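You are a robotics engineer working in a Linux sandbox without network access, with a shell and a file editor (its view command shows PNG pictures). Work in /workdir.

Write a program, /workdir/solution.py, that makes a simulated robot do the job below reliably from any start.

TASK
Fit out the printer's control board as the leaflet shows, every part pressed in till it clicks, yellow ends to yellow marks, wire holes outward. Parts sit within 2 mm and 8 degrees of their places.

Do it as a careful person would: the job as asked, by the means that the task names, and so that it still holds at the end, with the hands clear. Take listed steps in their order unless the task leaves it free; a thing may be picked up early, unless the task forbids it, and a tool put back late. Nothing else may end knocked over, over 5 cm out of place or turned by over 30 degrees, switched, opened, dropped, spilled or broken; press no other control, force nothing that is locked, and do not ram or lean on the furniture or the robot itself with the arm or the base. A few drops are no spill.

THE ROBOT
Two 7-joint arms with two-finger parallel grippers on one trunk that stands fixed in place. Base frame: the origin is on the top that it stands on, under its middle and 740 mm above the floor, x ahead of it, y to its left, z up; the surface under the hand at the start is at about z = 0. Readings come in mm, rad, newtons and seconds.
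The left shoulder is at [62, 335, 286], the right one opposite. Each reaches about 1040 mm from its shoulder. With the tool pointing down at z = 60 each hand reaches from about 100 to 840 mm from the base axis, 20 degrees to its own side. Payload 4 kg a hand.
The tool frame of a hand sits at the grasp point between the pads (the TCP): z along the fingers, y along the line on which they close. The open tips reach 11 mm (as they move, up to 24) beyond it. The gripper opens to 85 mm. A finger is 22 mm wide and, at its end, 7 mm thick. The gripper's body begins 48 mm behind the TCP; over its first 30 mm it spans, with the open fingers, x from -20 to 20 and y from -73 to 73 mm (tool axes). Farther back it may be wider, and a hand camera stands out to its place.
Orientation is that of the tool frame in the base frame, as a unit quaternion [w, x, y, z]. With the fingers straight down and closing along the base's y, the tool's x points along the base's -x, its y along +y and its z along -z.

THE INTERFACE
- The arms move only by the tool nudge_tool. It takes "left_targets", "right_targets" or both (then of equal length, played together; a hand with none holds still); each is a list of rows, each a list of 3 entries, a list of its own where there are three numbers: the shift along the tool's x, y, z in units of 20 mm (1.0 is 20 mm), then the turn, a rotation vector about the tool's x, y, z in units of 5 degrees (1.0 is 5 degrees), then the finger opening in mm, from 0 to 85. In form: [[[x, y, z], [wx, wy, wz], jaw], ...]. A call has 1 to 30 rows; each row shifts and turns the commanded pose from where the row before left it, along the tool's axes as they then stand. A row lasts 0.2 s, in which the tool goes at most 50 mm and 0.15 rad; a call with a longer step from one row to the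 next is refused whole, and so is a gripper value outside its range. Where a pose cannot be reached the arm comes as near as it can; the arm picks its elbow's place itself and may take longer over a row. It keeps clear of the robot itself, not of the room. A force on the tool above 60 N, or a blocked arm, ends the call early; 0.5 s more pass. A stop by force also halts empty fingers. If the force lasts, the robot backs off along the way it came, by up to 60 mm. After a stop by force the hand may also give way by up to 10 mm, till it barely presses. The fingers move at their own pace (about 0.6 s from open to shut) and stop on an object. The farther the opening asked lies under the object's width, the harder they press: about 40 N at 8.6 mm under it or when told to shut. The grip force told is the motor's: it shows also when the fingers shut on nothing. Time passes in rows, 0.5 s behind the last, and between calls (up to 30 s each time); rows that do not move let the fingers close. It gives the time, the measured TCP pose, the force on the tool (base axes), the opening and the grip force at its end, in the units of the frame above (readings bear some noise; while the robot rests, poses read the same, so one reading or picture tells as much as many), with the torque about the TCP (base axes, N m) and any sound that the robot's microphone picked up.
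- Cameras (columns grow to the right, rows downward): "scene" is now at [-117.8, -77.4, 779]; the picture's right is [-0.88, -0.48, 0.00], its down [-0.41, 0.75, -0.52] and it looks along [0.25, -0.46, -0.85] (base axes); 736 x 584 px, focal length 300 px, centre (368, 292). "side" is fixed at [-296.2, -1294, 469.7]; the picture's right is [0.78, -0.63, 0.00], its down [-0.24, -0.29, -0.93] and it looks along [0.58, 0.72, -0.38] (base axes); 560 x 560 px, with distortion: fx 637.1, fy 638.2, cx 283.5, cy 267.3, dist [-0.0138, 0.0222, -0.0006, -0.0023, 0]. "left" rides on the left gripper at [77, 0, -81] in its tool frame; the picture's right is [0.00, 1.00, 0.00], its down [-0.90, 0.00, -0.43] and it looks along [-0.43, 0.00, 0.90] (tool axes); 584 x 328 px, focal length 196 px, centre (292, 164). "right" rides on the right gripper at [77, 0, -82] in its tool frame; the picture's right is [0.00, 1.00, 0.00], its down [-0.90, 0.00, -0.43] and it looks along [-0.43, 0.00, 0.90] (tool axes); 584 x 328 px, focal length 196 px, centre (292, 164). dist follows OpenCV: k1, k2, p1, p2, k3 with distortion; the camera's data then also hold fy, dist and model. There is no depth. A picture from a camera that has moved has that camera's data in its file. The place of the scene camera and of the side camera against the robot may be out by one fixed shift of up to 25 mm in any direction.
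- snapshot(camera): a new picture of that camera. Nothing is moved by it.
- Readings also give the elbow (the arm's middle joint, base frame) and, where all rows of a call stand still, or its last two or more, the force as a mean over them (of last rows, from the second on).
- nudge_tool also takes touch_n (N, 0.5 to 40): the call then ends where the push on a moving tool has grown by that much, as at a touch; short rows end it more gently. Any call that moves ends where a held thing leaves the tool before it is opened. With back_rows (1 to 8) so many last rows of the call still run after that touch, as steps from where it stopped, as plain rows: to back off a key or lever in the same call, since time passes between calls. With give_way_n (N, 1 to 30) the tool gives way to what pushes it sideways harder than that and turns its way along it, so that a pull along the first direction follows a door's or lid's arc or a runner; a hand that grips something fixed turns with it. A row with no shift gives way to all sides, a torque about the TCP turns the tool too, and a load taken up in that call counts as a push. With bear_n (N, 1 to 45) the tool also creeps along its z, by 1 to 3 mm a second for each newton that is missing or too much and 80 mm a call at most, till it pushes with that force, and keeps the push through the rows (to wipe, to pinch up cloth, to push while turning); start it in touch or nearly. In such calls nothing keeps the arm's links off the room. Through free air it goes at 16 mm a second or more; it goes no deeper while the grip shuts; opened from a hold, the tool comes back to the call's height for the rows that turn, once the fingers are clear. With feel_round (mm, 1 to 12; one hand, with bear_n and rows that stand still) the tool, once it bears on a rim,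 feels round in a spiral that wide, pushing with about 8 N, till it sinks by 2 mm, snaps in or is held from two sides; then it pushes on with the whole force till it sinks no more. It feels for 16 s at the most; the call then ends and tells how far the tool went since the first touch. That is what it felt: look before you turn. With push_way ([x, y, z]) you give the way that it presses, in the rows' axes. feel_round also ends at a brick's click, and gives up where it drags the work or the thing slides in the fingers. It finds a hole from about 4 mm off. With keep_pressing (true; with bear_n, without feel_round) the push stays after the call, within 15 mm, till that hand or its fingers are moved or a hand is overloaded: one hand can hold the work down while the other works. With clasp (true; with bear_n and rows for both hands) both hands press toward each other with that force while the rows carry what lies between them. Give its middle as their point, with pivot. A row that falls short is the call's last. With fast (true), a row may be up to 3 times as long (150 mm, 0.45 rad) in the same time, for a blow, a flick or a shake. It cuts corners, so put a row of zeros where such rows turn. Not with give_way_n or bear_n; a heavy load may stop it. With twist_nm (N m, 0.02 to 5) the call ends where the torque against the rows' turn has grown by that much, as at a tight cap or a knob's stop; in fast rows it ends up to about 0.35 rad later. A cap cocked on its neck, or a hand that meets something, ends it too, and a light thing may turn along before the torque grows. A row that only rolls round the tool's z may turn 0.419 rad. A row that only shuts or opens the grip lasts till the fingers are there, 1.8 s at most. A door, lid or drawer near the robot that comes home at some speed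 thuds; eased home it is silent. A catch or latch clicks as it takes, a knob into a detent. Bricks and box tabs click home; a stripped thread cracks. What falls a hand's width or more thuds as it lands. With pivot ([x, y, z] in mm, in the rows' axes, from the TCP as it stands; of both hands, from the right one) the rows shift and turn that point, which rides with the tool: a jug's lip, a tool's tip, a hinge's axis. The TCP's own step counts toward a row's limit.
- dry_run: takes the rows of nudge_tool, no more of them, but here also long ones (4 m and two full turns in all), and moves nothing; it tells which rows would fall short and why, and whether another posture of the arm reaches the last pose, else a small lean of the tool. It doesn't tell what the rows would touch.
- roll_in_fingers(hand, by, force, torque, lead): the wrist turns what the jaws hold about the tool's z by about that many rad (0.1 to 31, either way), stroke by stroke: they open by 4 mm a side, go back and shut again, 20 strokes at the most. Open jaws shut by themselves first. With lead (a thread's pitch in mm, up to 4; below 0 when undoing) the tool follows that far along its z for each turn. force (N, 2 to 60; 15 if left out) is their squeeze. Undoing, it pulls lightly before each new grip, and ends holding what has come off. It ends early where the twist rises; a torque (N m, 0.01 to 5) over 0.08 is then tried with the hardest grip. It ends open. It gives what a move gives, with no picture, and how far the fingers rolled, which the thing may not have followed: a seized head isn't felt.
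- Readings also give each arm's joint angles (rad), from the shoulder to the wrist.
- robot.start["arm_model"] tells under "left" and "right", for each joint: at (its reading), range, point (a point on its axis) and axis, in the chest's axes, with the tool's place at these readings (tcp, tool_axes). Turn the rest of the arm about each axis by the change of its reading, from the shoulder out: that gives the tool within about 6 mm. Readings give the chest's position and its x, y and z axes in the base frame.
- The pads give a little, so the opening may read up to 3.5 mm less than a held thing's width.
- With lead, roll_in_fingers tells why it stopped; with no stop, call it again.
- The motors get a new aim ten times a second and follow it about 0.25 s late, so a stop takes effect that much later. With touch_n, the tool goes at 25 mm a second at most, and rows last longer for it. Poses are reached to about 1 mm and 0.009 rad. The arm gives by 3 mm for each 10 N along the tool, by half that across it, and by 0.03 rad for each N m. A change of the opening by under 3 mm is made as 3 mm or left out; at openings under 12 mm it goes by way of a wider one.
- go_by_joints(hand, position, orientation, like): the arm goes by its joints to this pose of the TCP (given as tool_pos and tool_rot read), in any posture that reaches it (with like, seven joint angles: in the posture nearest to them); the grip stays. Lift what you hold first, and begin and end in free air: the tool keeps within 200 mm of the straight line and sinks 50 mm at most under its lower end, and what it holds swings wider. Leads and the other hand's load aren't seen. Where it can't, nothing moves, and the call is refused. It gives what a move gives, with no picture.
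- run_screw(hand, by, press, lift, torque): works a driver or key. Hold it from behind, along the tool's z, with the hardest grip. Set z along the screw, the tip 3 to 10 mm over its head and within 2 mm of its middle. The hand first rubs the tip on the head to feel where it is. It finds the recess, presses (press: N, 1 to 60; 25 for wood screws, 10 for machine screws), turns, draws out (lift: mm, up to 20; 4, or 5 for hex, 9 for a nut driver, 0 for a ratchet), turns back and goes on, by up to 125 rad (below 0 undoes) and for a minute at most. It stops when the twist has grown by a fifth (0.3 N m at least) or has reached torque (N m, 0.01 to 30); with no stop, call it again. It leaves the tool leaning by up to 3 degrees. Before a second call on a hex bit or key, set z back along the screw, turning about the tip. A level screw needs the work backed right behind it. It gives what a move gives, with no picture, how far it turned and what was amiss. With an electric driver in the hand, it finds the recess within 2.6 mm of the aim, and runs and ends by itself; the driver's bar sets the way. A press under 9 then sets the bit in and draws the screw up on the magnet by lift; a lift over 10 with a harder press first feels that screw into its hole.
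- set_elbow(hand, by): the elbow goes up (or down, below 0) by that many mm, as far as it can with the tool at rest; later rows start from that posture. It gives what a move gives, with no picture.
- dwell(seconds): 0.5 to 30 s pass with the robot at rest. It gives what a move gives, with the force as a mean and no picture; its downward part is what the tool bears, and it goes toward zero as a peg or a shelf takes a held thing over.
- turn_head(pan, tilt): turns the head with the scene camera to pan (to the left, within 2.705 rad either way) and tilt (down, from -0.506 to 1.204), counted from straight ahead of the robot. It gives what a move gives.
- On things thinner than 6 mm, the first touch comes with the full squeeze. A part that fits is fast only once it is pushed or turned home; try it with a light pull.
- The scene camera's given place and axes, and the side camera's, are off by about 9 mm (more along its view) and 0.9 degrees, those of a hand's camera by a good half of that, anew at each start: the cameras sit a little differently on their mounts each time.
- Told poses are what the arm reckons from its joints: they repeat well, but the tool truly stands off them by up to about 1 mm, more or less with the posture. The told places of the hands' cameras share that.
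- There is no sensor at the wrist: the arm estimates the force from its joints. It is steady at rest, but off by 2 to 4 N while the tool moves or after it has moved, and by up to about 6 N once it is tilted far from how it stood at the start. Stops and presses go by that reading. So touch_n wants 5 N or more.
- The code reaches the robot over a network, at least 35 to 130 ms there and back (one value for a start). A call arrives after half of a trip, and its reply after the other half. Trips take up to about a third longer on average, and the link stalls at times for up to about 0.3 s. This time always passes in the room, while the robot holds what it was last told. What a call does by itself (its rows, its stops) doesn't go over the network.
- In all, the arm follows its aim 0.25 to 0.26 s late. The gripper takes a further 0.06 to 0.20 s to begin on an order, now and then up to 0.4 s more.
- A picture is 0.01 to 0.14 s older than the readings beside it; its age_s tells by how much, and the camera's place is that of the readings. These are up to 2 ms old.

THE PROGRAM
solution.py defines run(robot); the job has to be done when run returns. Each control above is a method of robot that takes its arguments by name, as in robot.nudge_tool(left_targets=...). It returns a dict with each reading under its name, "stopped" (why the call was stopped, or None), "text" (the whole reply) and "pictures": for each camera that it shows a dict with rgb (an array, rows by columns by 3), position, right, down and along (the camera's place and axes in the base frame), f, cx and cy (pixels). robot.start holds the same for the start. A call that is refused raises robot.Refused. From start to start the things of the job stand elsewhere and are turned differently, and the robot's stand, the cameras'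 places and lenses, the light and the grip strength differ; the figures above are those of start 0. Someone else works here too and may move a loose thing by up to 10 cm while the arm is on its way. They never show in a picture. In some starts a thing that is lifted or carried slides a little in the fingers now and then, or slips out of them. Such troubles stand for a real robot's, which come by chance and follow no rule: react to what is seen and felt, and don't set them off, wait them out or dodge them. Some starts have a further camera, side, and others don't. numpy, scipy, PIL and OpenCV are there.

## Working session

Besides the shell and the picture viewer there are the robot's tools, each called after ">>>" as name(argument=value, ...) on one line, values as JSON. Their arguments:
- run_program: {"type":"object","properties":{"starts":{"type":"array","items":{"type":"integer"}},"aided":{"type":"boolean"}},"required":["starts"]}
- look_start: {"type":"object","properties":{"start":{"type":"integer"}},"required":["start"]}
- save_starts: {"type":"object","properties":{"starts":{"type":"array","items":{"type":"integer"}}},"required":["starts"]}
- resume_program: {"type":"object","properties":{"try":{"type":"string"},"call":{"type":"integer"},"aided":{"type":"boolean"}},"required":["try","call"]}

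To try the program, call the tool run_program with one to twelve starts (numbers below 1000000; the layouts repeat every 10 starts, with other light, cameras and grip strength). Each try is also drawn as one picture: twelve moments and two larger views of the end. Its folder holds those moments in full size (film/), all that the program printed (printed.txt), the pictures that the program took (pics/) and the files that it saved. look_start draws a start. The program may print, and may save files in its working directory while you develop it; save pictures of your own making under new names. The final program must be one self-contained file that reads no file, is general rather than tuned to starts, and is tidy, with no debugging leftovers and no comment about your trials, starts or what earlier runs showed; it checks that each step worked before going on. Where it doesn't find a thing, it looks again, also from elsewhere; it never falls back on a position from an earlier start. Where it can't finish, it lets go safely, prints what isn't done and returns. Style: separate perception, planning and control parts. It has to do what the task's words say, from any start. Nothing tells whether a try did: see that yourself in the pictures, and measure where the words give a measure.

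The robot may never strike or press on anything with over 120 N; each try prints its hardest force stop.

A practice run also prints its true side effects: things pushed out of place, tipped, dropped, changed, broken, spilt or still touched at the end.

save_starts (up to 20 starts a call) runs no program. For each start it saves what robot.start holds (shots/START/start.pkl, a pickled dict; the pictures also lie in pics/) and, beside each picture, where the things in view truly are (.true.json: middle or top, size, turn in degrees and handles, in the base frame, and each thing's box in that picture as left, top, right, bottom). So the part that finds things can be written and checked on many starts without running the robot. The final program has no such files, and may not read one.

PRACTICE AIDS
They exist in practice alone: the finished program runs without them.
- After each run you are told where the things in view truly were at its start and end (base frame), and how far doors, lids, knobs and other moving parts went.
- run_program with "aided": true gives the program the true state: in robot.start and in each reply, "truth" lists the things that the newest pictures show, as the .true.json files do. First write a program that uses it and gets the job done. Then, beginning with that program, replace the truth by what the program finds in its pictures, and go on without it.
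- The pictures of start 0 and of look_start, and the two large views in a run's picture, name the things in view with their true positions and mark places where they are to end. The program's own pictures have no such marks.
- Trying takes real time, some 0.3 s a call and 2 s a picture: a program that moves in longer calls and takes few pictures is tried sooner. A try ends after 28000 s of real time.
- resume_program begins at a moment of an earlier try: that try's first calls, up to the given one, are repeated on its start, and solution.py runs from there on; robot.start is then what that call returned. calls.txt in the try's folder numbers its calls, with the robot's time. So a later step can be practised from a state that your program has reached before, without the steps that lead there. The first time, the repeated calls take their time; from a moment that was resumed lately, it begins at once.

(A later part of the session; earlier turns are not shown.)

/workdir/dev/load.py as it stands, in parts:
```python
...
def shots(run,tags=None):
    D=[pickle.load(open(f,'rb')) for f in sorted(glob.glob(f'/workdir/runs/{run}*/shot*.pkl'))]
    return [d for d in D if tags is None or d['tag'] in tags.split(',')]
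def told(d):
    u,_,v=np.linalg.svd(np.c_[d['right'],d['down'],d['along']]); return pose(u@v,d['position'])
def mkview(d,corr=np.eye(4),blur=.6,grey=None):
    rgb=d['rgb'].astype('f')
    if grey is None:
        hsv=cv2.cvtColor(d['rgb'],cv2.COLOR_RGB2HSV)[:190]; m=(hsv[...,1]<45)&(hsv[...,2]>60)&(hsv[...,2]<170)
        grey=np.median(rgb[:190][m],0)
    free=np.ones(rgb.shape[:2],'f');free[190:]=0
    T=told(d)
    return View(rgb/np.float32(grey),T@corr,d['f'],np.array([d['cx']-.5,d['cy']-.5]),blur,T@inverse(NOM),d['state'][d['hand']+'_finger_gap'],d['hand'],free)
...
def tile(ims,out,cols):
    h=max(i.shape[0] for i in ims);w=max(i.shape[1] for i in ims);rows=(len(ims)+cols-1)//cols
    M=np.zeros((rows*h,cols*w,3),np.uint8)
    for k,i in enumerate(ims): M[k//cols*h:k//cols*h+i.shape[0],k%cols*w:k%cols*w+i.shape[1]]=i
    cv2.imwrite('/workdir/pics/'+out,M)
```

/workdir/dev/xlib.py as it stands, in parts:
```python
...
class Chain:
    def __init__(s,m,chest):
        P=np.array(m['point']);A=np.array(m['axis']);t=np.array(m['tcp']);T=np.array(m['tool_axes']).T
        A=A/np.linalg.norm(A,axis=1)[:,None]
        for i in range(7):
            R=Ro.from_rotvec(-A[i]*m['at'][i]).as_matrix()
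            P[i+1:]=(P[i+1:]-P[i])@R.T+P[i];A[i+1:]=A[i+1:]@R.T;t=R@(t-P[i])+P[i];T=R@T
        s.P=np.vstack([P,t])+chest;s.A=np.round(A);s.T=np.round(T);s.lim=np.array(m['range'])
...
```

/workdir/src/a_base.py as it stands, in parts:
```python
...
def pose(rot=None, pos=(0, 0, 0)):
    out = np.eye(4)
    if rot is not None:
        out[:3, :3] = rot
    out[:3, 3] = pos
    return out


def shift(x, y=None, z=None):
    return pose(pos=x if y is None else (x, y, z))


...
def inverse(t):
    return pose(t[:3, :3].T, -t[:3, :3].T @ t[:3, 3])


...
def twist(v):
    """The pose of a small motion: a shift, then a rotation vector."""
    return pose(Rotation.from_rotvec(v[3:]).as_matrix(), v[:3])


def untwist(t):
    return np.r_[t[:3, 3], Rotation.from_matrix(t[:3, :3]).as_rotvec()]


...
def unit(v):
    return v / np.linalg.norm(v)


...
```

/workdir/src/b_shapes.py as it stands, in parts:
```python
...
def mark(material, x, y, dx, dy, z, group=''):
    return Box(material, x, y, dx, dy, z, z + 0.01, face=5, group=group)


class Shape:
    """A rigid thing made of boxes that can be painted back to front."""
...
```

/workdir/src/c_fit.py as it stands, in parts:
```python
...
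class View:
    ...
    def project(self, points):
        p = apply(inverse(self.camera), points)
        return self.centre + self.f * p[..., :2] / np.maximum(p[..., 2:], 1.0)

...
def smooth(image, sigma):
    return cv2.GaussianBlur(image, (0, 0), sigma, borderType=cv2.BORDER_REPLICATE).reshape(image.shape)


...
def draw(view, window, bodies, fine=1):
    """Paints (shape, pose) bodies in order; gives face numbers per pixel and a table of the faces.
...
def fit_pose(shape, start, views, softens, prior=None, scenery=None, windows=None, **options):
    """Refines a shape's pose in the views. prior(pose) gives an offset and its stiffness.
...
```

View /workdir/pics/a.png

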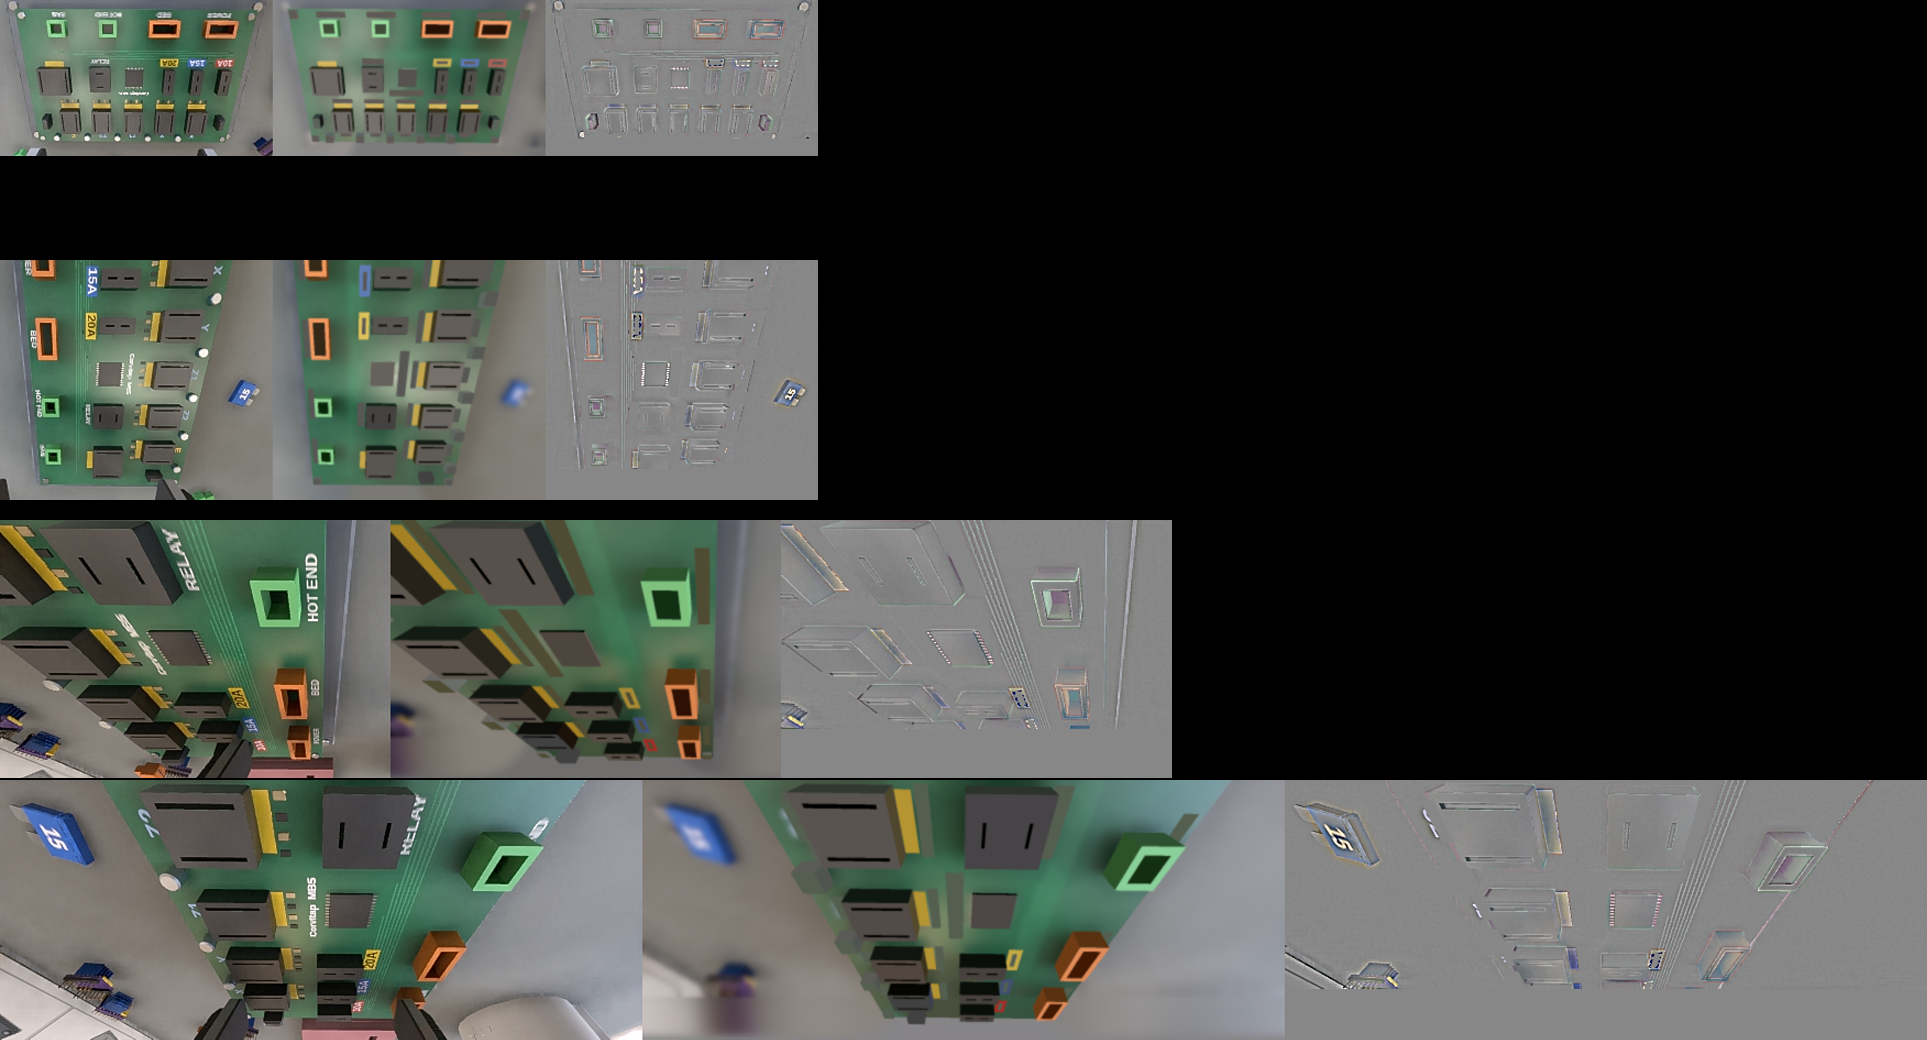

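```bash
cd /workdir/dev; cat > he0.py <<'E'
from load import *
from scipy.optimize import least_squares
P,T=pickle.load(open('board.pkl','rb'))
x=np.load('x0.npy');corr=twist(np.r_[x[:3],x[3:6]/200])
D=shots('004','board,near,low')+shots('007','board')+shots('005_start0','board')
M=[inverse(told(d)@corr)@t for d,t in zip(D,T)]
def res(x):
    o=[]
    for d,m in zip(D,M):
        m=m.copy();m[:3,3]*=x[12]
        B=told(d)@twist(x[:6])@m
        o.append(np.r_[B[:3,3]-x[6:9],untwist(B@twist(np.r_[0,0,0,-x[9:12]]))[3:]*150])
    return np.ravel(o)
r=least_squares(res,np.r_[np.zeros(6),245,-480,25,0,0,0,1])
print(r.x*np.r_[1,1,1,57,57,57,1,1,1,57,57,57,29]);print(r.fun.reshape(-1,6))
np.save('corr0r.npy',twist(r.x[:6]))
E
python3 he0.py
```

```text
[   0.15    0.96   -7.4     0.43   -0.07   -0.28  245.81 -479.63   25.51   -0.16    0.22   -0.02   30.03]
[[ 0.05  0.05  0.14 -0.15 -0.64  0.02]
 [-0.15 -0.07 -0.02 -0.31  0.26 -0.1 ]
 [ 0.12  0.38  0.01  0.21  0.24 -0.1 ]
 [ 0.07 -0.05 -0.09  0.07 -0.16  0.05]
 [-0.02  0.34 -0.05  0.03 -0.01  0.06]
 [-0.01 -0.39 -0.03 -0.29 -0.1  -0.12]
 [ 0.06  0.16 -0.31  0.23 -0.1  -0.1 ]
 [ 0.15 -0.32  0.2  -0.31 -0.09 -0.  ]
 [-0.43 -0.01  0.02 -0.35 -0.21 -0.3 ]
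 [ 0.13 -0.35  0.37 -0.03  0.18  0.1 ]
 [ 0.03  0.05  0.02  0.42  0.23  0.13]
 [-0.03  0.34 -0.02 -0.17  0.2   0.03]
 [ 0.12 -0.11  0.14 -0.05  0.4  -0.01]
 [-0.05  0.08 -0.17  0.26 -0.65  0.21]
 [-0.09 -0.16  0.03  0.08 -0.13  0.1 ]
 [ 0.27 -0.03  0.09  0.17  0.03 -0.01]
 [-0.21  0.07 -0.33  0.19  0.55  0.03]]
```

```bash
cd /workdir/dev; cat > dimfit.py <<'E'
from load import *
def dim_step(make,P,keys,groups,rnd,fixed=(),reg0=20,fine=6):
    """groups: list of (pose, comparisons) sharing one free pose"""
    H=0;G=0;n=len(keys);e=.3*(-1)**rnd
    S=make(P);SS=[make({**P,k:P[k]+e}) for k in keys]
    for Ti,cs in groups:
        h=0;gg=0
        for c in cs:
            labs=np.unique(c.table[:,1])
            cols=np.array([c.colours.get(l,COLOURS[1]*.8 if c.materials[l]==1 else np.ones(3)*.85) for l in range(len(labs))],'f')
            def img(S,Ti):
                ids,tab=draw(c.view,c.window,c.bodies[:-1]+[(S,Ti)],fine)
                lut=cols[np.searchsorted(labs,tab[:,1]).clip(0,len(labs)-1)]
                return smooth(np.dstack([cv2.resize(lut[:,k][ids],None,fx=1/fine,fy=1/fine,interpolation=cv2.INTER_AREA) for k in range(3)]),c.sigma)
            w=np.repeat((c.trust/(.06+c.error)).ravel(),3);base=img(S,Ti)
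            J=[((img(s,Ti)-base)/e).ravel() for s in SS]
            J+=[((img(S,Ti@twist(a*s*np.sign(e)))-base)/e).ravel() for a,s in zip(np.eye(6),[.3]*3+[.3/S.radius]*3)]
            J=np.array(J);h=h+(J*w)@J.T;gg=gg+(J*w)@c.left.ravel()
        K=h[:n,n:]@np.linalg.inv(h[n:,n:]+np.eye(6)*1e-3);H=H+h[:n,:n]-K@h[n:,:n];G=G+gg[:n]-K@gg[n:]
    d=np.linalg.solve(H+np.eye(n)*reg0,G)
    for k,x in zip(keys,d): P[k]+=float(np.clip(x*1.3,-.6,.6))
    return np.abs(d).max()
E
cat > board_fit2.py <<'E'
from dimfit import *
import board_fit as bf
P,T=pickle.load(open('board.pkl','rb'));P={k:v*30/29 for k,v in P.items()}
P.update(dsX=0,rsX=0,esX=0,fsX=0,nL=P['tL'],nT=P['tT'],nU=P['tT'],tU=P['tT'],mH=.1,bX=0,dsY=0)
def board(P):
    g=type('o',(),P);B=[Box('pcb',g.bX,0,2*g.bx,2*g.by,-1.6,0)]
    for i in range(5):
        y=(i-2)*g.dP
        B+=[Box('black',g.dX,y,g.dL,g.dW,0,g.dH,group='d%d'%i),mark('yellow',g.mX,y,g.mL,g.mW,g.mH,str(i)),mark('any',16.5,y,3.6,18,0),mark('any',52,y,7,10,0),Box('any',55,y-15,7,7,0,7)]
        B+=[mark('hole',g.dX+g.dsX,y+s*g.dS,g.dsL,g.dsW,g.dH) for s in(-1,1)]
    B+=[Box('black',g.rX,g.rY,g.rL,g.rW,0,g.rH,group='r'),mark('yellow',g.rmX,g.rY,g.rmL,g.rmW,g.mH)]+[mark('hole',g.rX+g.rsX,g.rY+s*g.rS,g.rsL,g.dsW,g.rH) for s in(-1,1)]
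    B+=[Box('black',g.eX,g.eY,g.eL,g.eW,0,g.eH,group='e'),mark('any',-20.5,g.eY,5,18,0)]+[mark('hole',g.eX+g.esX+s*g.eS,g.eY,g.esW,g.esL,g.eH) for s in(-1,1)]
    B+=[Box('any',g.cX,g.cY,19,19,0,g.cH,group='c'),mark('any',8,0,6,32,0)]
    for y,m in((g.f1,'yellow'),(g.f2,'blue'),(g.f3,'red')):
        B+=[Box('black',g.fX,y,g.fL,g.fW,0,g.fH,group='f'+m),mark(m,g.lX,y,g.lL,g.lW,0,'l'),mark('any',g.lX,y,3,10,.01)]+[mark('hole',g.fX+g.fsX+s*g.fS,y,g.fsL,g.fsW,g.fH) for s in(-1,1)]
    for y,m,w,l,t,u in((g.t1,'green',g.nW,g.nL,g.nT,g.nU),(g.t2,'green',g.nW,g.nL,g.nT,g.nU),(g.t3,'orange',g.wW,g.tL,g.tT,g.tU),(g.t4,'orange',g.wW,g.tL,g.tT,g.tU)):
        B+=[Box(m,g.tX,y,l,w,0,g.tH,group='%.0f'%(y/20)),mark('hole',g.tX,y,l-2*t,w-2*u,g.tH,m+'%.0f'%(y/20)),mark('any',-58,y,4,22,0)]
    B+=[Box('black',g.pX,s*g.pY,g.pL,g.pW,0,g.pH,group='p%d'%s) for s in(-1,1)]
    B+=[Box('any',s*58,t*91,6,6,0,2) for s in(-1,1) for t in(-1,1)]
    return Shape(B)
D=shots('004','board,near,low')+shots('007','board')+shots('005_start0','board')
corr=np.load('corr0r.npy');V=[mkview(d,corr,.4) for d in D];T=[shift(245.8,-479.6,25.5)]*len(V)
keys=[k for k in P if k not in('dP','eX','cX','cY','cL','cH','dsY')];P['eX']=-6
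for rnd in range(8):
    S=board(P);C=[]
    for i,v in enumerate(V):
        T[i],_,c=fit_pose(S,T[i],[v],[1,0] if rnd==0 else [0]);C.append(c)
    print(rnd,sum(c[0].cost() for c in C),dim_step(board,P,keys,list(zip(T,C)),rnd))
    if rnd>=6: print(' '.join(f'{k}={P[k]:.2f}' for k in P),flush=True)
pickle.dump((P,T),open('board2.pkl','wb'))
E
OMP_NUM_THREADS=1 OPENBLAS_NUM_THREADS=1 nohup python3 board_fit2.py > board2.log 2>&1 &
cd ../src; cat > f_plan.py <<'E'


# ======================================================================================
# Planning: the arms, the room they move in, and ways through it
# ======================================================================================

HANDS = ('left', 'right')
PAD_WIDTH, PAD_LENGTH, PAD_THICK = 22.0, 37.5, 7.0
TRANSIT_FLOOR = 62.0


def tip_reach(gap):
    """How far the finger tips stand beyond the TCP; they swing on links of 57.5 mm."""
    return np.sqrt(57.5 ** 2 - (gap / 2 - 5.7) ** 2) - 33.0


def finger_balls(gap):
    """One finger with its links as balls (x, y, z, radius) in the tool frame."""
    y, z = gap / 2, tip_reach(gap)
    across = np.linspace(-11, 11, 7)
    balls = [(x, y + dy, z, 0) for x in across for dy in (0.8, PAD_THICK)]
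    balls += [(x, y + dy, z - back, 0) for x in (-11, 11) for dy in (0.8, PAD_THICK) for back in (5, 10, 16, 23, 30, 37)]
    for side in (-1, 1):
        balls += [(5 * side, y + 7, z - 24, 6), (6 * side, y + 11, z - 34, 7), (12 * side, y + 7.5, z - 46, 8),
                  (9 * side, y + 25, z - 51, 8), (9 * side, 52 + y / 4, -62, 11), (9 * side, 50, -85, 14)]
    return np.array(balls)


def hand_balls(gap):
    finger = finger_balls(gap)
    body = [(0, y, -69, 22) for y in (-24, 0, 24)] + [(0, 0, z, 43) for z in (-112, -145)]
    body += [(x, y, z, 13) for x, z in ((88, -84), (68, -95)) for y in (-11, 11)] + [(48, 0, -112, 16)]
    body += [(52, y, -166, 22) for y in (-26, 0, 26)] + [(0, 0, z, 45) for z in (-185, -225, -265, -309)]
    return np.vstack([finger, finger * (1, -1, 1, 1), body])


def placed(balls, at):
    """Balls carried by one pose or by a stack of poses."""
    centres = balls[:, :3] @ np.swapaxes(at[..., :3, :3], -1, -2) + at[..., None, :3, 3]
    return np.concatenate([centres, np.broadcast_to(balls[:, 3:], centres.shape[:-1] + (1,))], -1)


class Solids:
    """Turned boxes, for asking how far balls keep clear of them."""

    def __init__(self, items=()):
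        self.items = list(items)
        self.to_box = np.array([inverse(at) for at, _ in self.items], np.float32).reshape(-1, 4, 4)
        self.half = np.array([half for _, half in self.items], np.float32).reshape(-1, 3)

    def __add__(self, other):
        return Solids(self.items + other.items)

    @staticmethod
    def block(low, high, at=np.eye(4)):
        low, high = np.asarray(low, float), np.asarray(high, float)
        return Solids([(at @ shift((low + high) / 2), (high - low) / 2)])

    @staticmethod
    def of(shape, at):
        return Solids((at @ shift((low + high) / 2), (high - low) / 2)
                      for low, high in zip(shape.low, shape.high) if min(high - low) > 0.8)

    def _distances(self, points, which):
        to_box = self.to_box[which]
        local = (points.astype(np.float32) @ to_box[:, :3, :3].reshape(-1, 3).T).reshape(len(points), -1, 3)
        out = np.abs(local + to_box[:, :3, 3]) - self.half[which]
        x, y, z = np.moveaxis(out, -1, 0)
        inside = np.minimum(np.maximum(np.maximum(x, y), z), 0)
        return np.sqrt(np.maximum(x, 0) ** 2 + np.maximum(y, 0) ** 2 + np.maximum(z, 0) ** 2) + inside

    def clearance(self, balls, enough=40.0):
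        """For each ball the gap to the nearest box, up to `enough`."""
        flat = balls.reshape(-1, 4)
        out = np.full(len(flat), enough)
        if self.items and len(flat):
            middle = (flat[:, :3].min(0) + flat[:, :3].max(0)) / 2
            span = (np.linalg.norm(flat[:, :3] - middle, axis=1) + flat[:, 3]).max()
            near = self._distances(middle[None], slice(None))[0] < span + enough
            for i in range(0, len(flat) if near.any() else 0, 4000):
                part = flat[i:i + 4000]
                out[i:i + 4000] = np.minimum(self._distances(part[:, :3], near).min(1) - part[:, 3], enough)
        return out.reshape(balls.shape[:-1])


def ball_gaps(a, b):
    """Least gap between the sets of balls a[..., n, 4] and b[..., m, 4]."""
    d = a[..., :, None, :3] - b[..., None, :, :3]
    return (np.sqrt((d * d).sum(-1)) - a[..., :, None, 3] - b[..., None, :, 3]).min((-1, -2))


class Chain:
    """Kinematics of one arm, from the robot's own model of it."""

    SWIVELS = np.radians([-70, -50, -32, -15, 0, 15, 32, 50, 70])

    def __init__(self, model, chest):
        points = np.vstack([model['point'], model['tcp']]).astype(float)
        axes, tool = np.array(model['axis'], float), np.array(model['tool_axes']).T
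        for i, angle in enumerate(model['at']):
            rot = Rotation.from_rotvec(-unit(axes[i]) * angle).as_matrix()
            points[i + 1:] = (points[i + 1:] - points[i]) @ rot.T + points[i]
            axes[i + 1:], tool = axes[i + 1:] @ rot.T, rot @ tool
        self.points, self.axes, self.tool = points + chest, np.round(axes), np.round(tool)
        self.limits = np.array(model['range'])
        self.shoulder = np.r_[self.points[0, :2], self.points[1, 2]]
        self.upper, self.fore, self.wrist = np.diff(self.points[1::2, 2])
        self.column = np.array([(*self.shoulder[:2], z, 47) for z in range(0, 150, 21)]
                               + [(*self.shoulder[:2], z, 58) for z in (185, 235, 286)], float)
        self._cross = [np.cross(np.eye(3), axis) for axis in self.axes]

    def forward(self, q):
        """Joint points, joint axes and tool poses for a stack of postures."""
        q = np.atleast_2d(q)
        rot, points, axes = np.tile(np.eye(3), (len(q), 1, 1)), [np.tile(self.points[0], (len(q), 1))], []
        for i, k in enumerate(self._cross):
            axes.append(rot @ self.axes[i])
            rot = rot @ (np.eye(3) + np.sin(q[:, i, None, None]) * k + (1 - np.cos(q[:, i, None, None])) * (k @ k))
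            points.append(points[-1] + rot @ (self.points[i + 1] - self.points[i]))
        tools = np.tile(np.eye(4), (len(q), 1, 1))
        tools[:, :3, :3], tools[:, :3, 3] = rot @ self.tool, points[-1]
        return np.stack(points, 1), np.stack(axes, 1), tools

    def refine(self, q, goal, rounds=3):
        """Nearby postures that reach the goal, and which of them do."""
        q = np.atleast_2d(q)
        for i in range(rounds + 1):
            points, axes, tools = self.forward(q)
            spin = goal[..., :3, :3] @ np.swapaxes(tools[:, :3, :3], 1, 2)
            miss = np.c_[(goal[..., :3, 3] - points[:, 7]) / 300, Rotation.from_matrix(spin).as_rotvec()]
            if i < rounds:
                j = np.concatenate([np.cross(axes, points[:, 7:] - points[:, :7]) / 300, axes], 2)
                q = q + (j @ np.linalg.solve(np.swapaxes(j, 1, 2) @ j + 1e-4 * np.eye(6), miss[..., None]))[..., 0]
        return q, np.abs(miss).max(1) < 0.004

    def slack(self, q):
        """Distance of each posture from the nearest joint limit, or from a stretched elbow."""
        return np.minimum(np.minimum(q - self.limits[:, 0], self.limits[:, 1] - q).min(-1), q[..., 3] - 0.2)

    def wrist_slack(self, tools):
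        """How far the wrist stays inside its range of distances from the shoulder."""
        d = np.linalg.norm(tools[..., :3, 3] - self.wrist * tools[..., :3, 2] - self.shoulder, axis=-1)
        return np.minimum(d - 252, self.upper + self.fore - 12 - d)

    def postures(self, goal):
        """Elbow-up postures for a tool pose."""
        if self.wrist_slack(goal) < 0:
            return np.zeros((0, 7))
        line = goal[:3, 3] - self.wrist * goal[:3, 2] - self.shoulder
        d, n = np.linalg.norm(line), unit(line)
        up = unit(EZ - n[2] * n)
        along = (self.upper ** 2 - self.fore ** 2 + d * d) / (2 * d)
        elbow = along * n + np.sqrt(self.upper ** 2 - along ** 2) * (
            np.cos(self.SWIVELS)[:, None] * up + np.sin(self.SWIVELS)[:, None] * np.cross(n, up))
        upper, fore = elbow / self.upper, (line - elbow) / self.fore
        hinge = np.cross(upper, fore)
        hinge /= np.linalg.norm(hinge, axis=1, keepdims=True)
        shoulder, forearm = (np.stack([np.cross(hinge, z), hinge, z], 2) for z in (upper, fore))
        wrist = np.swapaxes(forearm, 1, 2) @ goal[:3, :3] @ self.tool.T

        def zyz(m, s):
            return np.c_[np.arctan2(s * m[:, 1, 2], s * m[:, 0, 2]), s * np.arccos(np.clip(m[:, 2, 2], -1, 1)),
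                         np.arctan2(s * m[:, 2, 1], -s * m[:, 2, 0])]
        bend = np.arccos((upper * fore).sum(1))
        q = np.vstack([np.c_[zyz(shoulder, a), bend, zyz(wrist, b)] for a in (1, -1) for b in (1, -1)])
        q = q * self.axes.sum(1)
        q = q[(self.slack(q) > 0) & (np.abs(q[:, 2]) < 2.0)]
        if len(q):
            q, reached = self.refine(q, goal)
            q = q[reached & (self.slack(q) > 0.05)]
        return q

    def link_balls(self, points):
        """Upper arm and forearm as balls, for a stack of joint points."""
        balls = [np.c_[points[:, a] + s * (points[:, b] - points[:, a]), np.full(len(points), r)]
                 for a, b, s, r in [(1, 3, s, 54) for s in (.25, .42, .6, .8)] + [(1, 3, 1, 66)]
                 + [(3, 5, s, 50) for s in (.2, .4, .6, .8)] + [(3, 5, 1, 58)]]
        return np.stack(balls, 1)


class Motion:
    """Ways for one arm past the furniture, the robot's own body and the other arm."""

    def __init__(self, chain, furniture, other_arm, gap, load=None):
        self.chain, self.furniture, self.other = chain, furniture, other_arm
        hand = hand_balls(gap)
        tips = np.array([(0, s * (gap / 2 + 3), tip_reach(gap) - back, 13) for s in (-1, 1) for back in (6, 25)])
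        self.hand = np.vstack([hand[hand[:, 3] > 7], tips] + ([] if load is None else [load]))
        self.random = np.random.default_rng(0)

    def arm_room(self, q):
        """Least gap of the upper arm and forearm to anything."""
        points, _, tools = self.chain.forward(q)
        links = self.chain.link_balls(points)
        hand = placed(self.hand, tools)
        return np.min([self.furniture.clearance(links).min(1), (links[..., 2] - links[..., 3]).min(1) - 50,
                       ball_gaps(links, self.other), ball_gaps(links[:, 6:], self.chain.column),
                       ball_gaps(hand[:, self.hand[:, 2] > -250], links[:, :3])], axis=0)

    def hand_room(self, tools):
        hand = placed(self.hand, tools)
        return np.min([self.furniture.clearance(hand).min(1), ball_gaps(hand, self.other),
                       ball_gaps(hand, self.chain.column), (hand[..., 2] - hand[..., 3]).min(1) - TRANSIT_FLOOR + 12], axis=0)

    def room(self, q):
        return np.minimum(self.arm_room(q), self.hand_room(self.chain.forward(q)[2]))

    def ranked(self, goal, q_now, margin=12):
        """Postures for a pose, the best first."""
        q = self.chain.postures(goal)
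        if not len(q):
            return q
        room = self.arm_room(q)
        cost = (0.25 * np.abs(q - q_now).sum(1) - self.chain.forward(q)[0][:, 3, 2] / 80 - room / 40
                + 10 * np.maximum(0, 0.35 - self.chain.slack(q)) + 1.5 * np.maximum(0, 0.35 - np.abs(q[:, 5])))
        return q[np.argsort(cost)][room[np.argsort(cost)] > margin]

    def follow(self, q, tools):
        """Postures along a list of tool poses, or None where the arm can't keep up."""
        out = []
        for tool in tools:
            q, reached = self.chain.refine(q, tool, 2)
            if not reached[0] or self.chain.slack(q)[0] < 0.03 or (out and np.abs(q[0] - out[-1]).max() > 0.5):
                return None
            out.append(q[0])
        return np.array(out) if self.arm_room(np.array(out)).min() > 5 else None

    def _open(self, a, b, needs):
        """Whether the straight way between two postures is free; less room is asked near its given ends."""
        q = np.linspace(a, b, int(np.abs(b - a).max() / 0.06) + 2)
        need = np.min([room + 60 * np.abs(q - end).max(1) for end, room in needs] + [np.full(len(q), 25)], axis=0)
        return bool((self.room(q[::4]) >= need[::4]).all() and (self.room(q) >= need).all())

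    def route(self, start, goal):
        """Postures from start to goal with free straight ways between them, or None."""
        needs = [(q, min(room, 25) - 8) for q, room in zip((start, goal), self.room(np.array([start, goal])))]
        if self._open(start, goal, needs):
            return [goal]
        trees = [[(start, None)], [(goal, None)]]
        for attempt in range(160):
            spread = 0.15 + attempt / 120
            q = start + self.random.uniform(0, 1) * (goal - start) + self.random.normal(0, spread, 7)
            q = np.clip(q, self.chain.limits[:, 0] + 0.1, self.chain.limits[:, 1] - 0.1)
            if self.chain.slack(q) < 0.05 or self.room(q)[0] < 28:
                continue
            links = []
            for tree in trees:
                nearest = sorted(tree, key=lambda node: np.abs(node[0] - q).sum())[:2]
                parent = next((node for node in nearest if self._open(node[0], q, needs)), None)
                if parent is not None:
                    tree.append((q, parent))
                    links.append(parent)
            if len(links) == 2:
                halves = [[], []]
                for half, node in zip(halves, links):
                    while node is not None:
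                        half.append(node[0])
                        node = node[1]
                return (halves[0][::-1] + [q] + halves[1])[1:]
        return None
E
cd ../dev; python3 - <<'E'
from load import *
# measure the post and arm base from survey pictures of start 3 (left camera) and mast picture
import cv2
ims=[]
for run,k in(('005_start3',5),('005_start9',4),('005_start9',5),('005_start4',5)):
    v=mkview(shots(run)[k])
    X,Y=np.meshgrid(np.arange(-140,140,.6),np.arange(-140,140,.6),indexing='ij')
    uv=v.project(np.stack([X,Y,X*0],-1)).astype('f')
    im=(np.clip(cv2.remap(v.rgb,uv[...,0],uv[...,1],cv2.INTER_CUBIC)/2,0,1)**.7*255).astype('u1')[...,::-1].copy()
    cv2.circle(im,(233,233),int(50/.6),(0,255,255),1);ims.append(im);print(v.camera[:3,3])
v=mkview(shots('007','mast')[0],np.load('corr0r.npy'))
im=cv2.resize((np.clip(v.rgb/2,0,1)**.7*255).astype('u1')[...,::-1],None,fx=3,fy=3,interpolation=cv2.INTER_CUBIC)
for z in (0,40,80,120):
    for x in(-100,-50,0,50):
        u=v.project(np.array([x,0,z]))*3+1;cv2.circle(im,tuple(u.astype(int)),2,(0,255,255),-1)
ims.append(im[330:797,800:1267]);tile(ims,'a.png',3)
E
```

```text
[260.1 -39.  330.5]
[228.9 -78.7 330.5]
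[260.2 -40.1 330.6]
[260.5 -39.6 329.4]
```

View /workdir/pics/a.png

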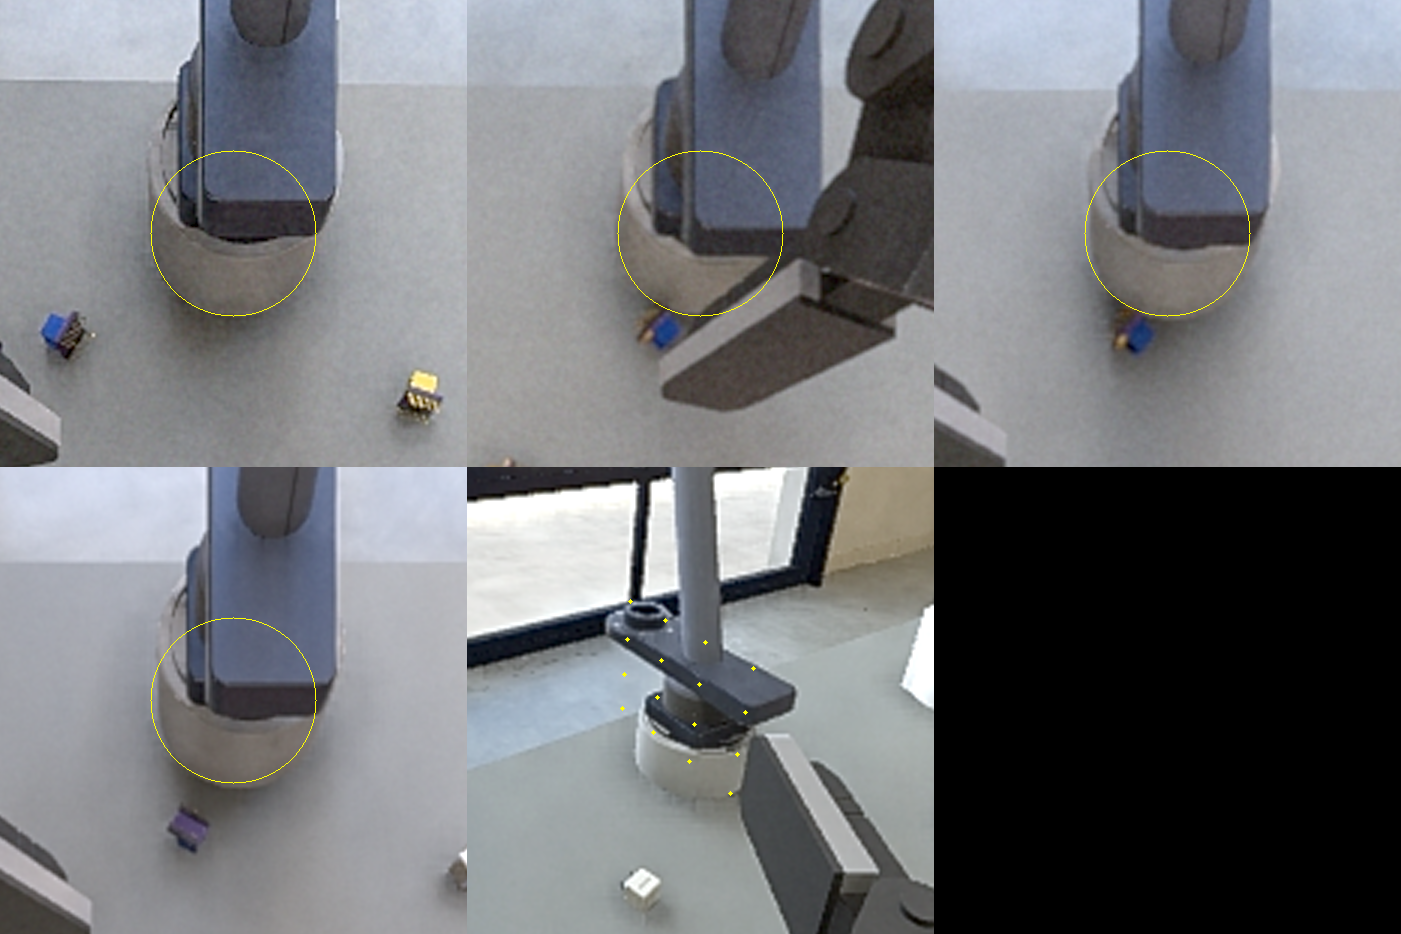

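```bash
cd /workdir; ls; ls src dev runs; tail -60 dev/board2.log
```

```text
dev
kin0.py
listtruth.py
mont.py
pics
runs
shots
solution.py
src
start0
dev:
__pycache__
ba0.py
board.pkl
board2.log
board_fit.py
board_fit2.py
corr0r.npy
crops.py
dimfit.py
he0.py
load.py
sheet.py
x0.npy
xlib.py

runs:
002_start1
003_start0
004_start0
005_start0
005_start1
005_start2
005_start3
005_start4
005_start5
005_start6
005_start7
005_start8
005_start9
006_start0
007_start0

src:
a_base.py
b_shapes.py
c_fit.py
f_plan.py
```

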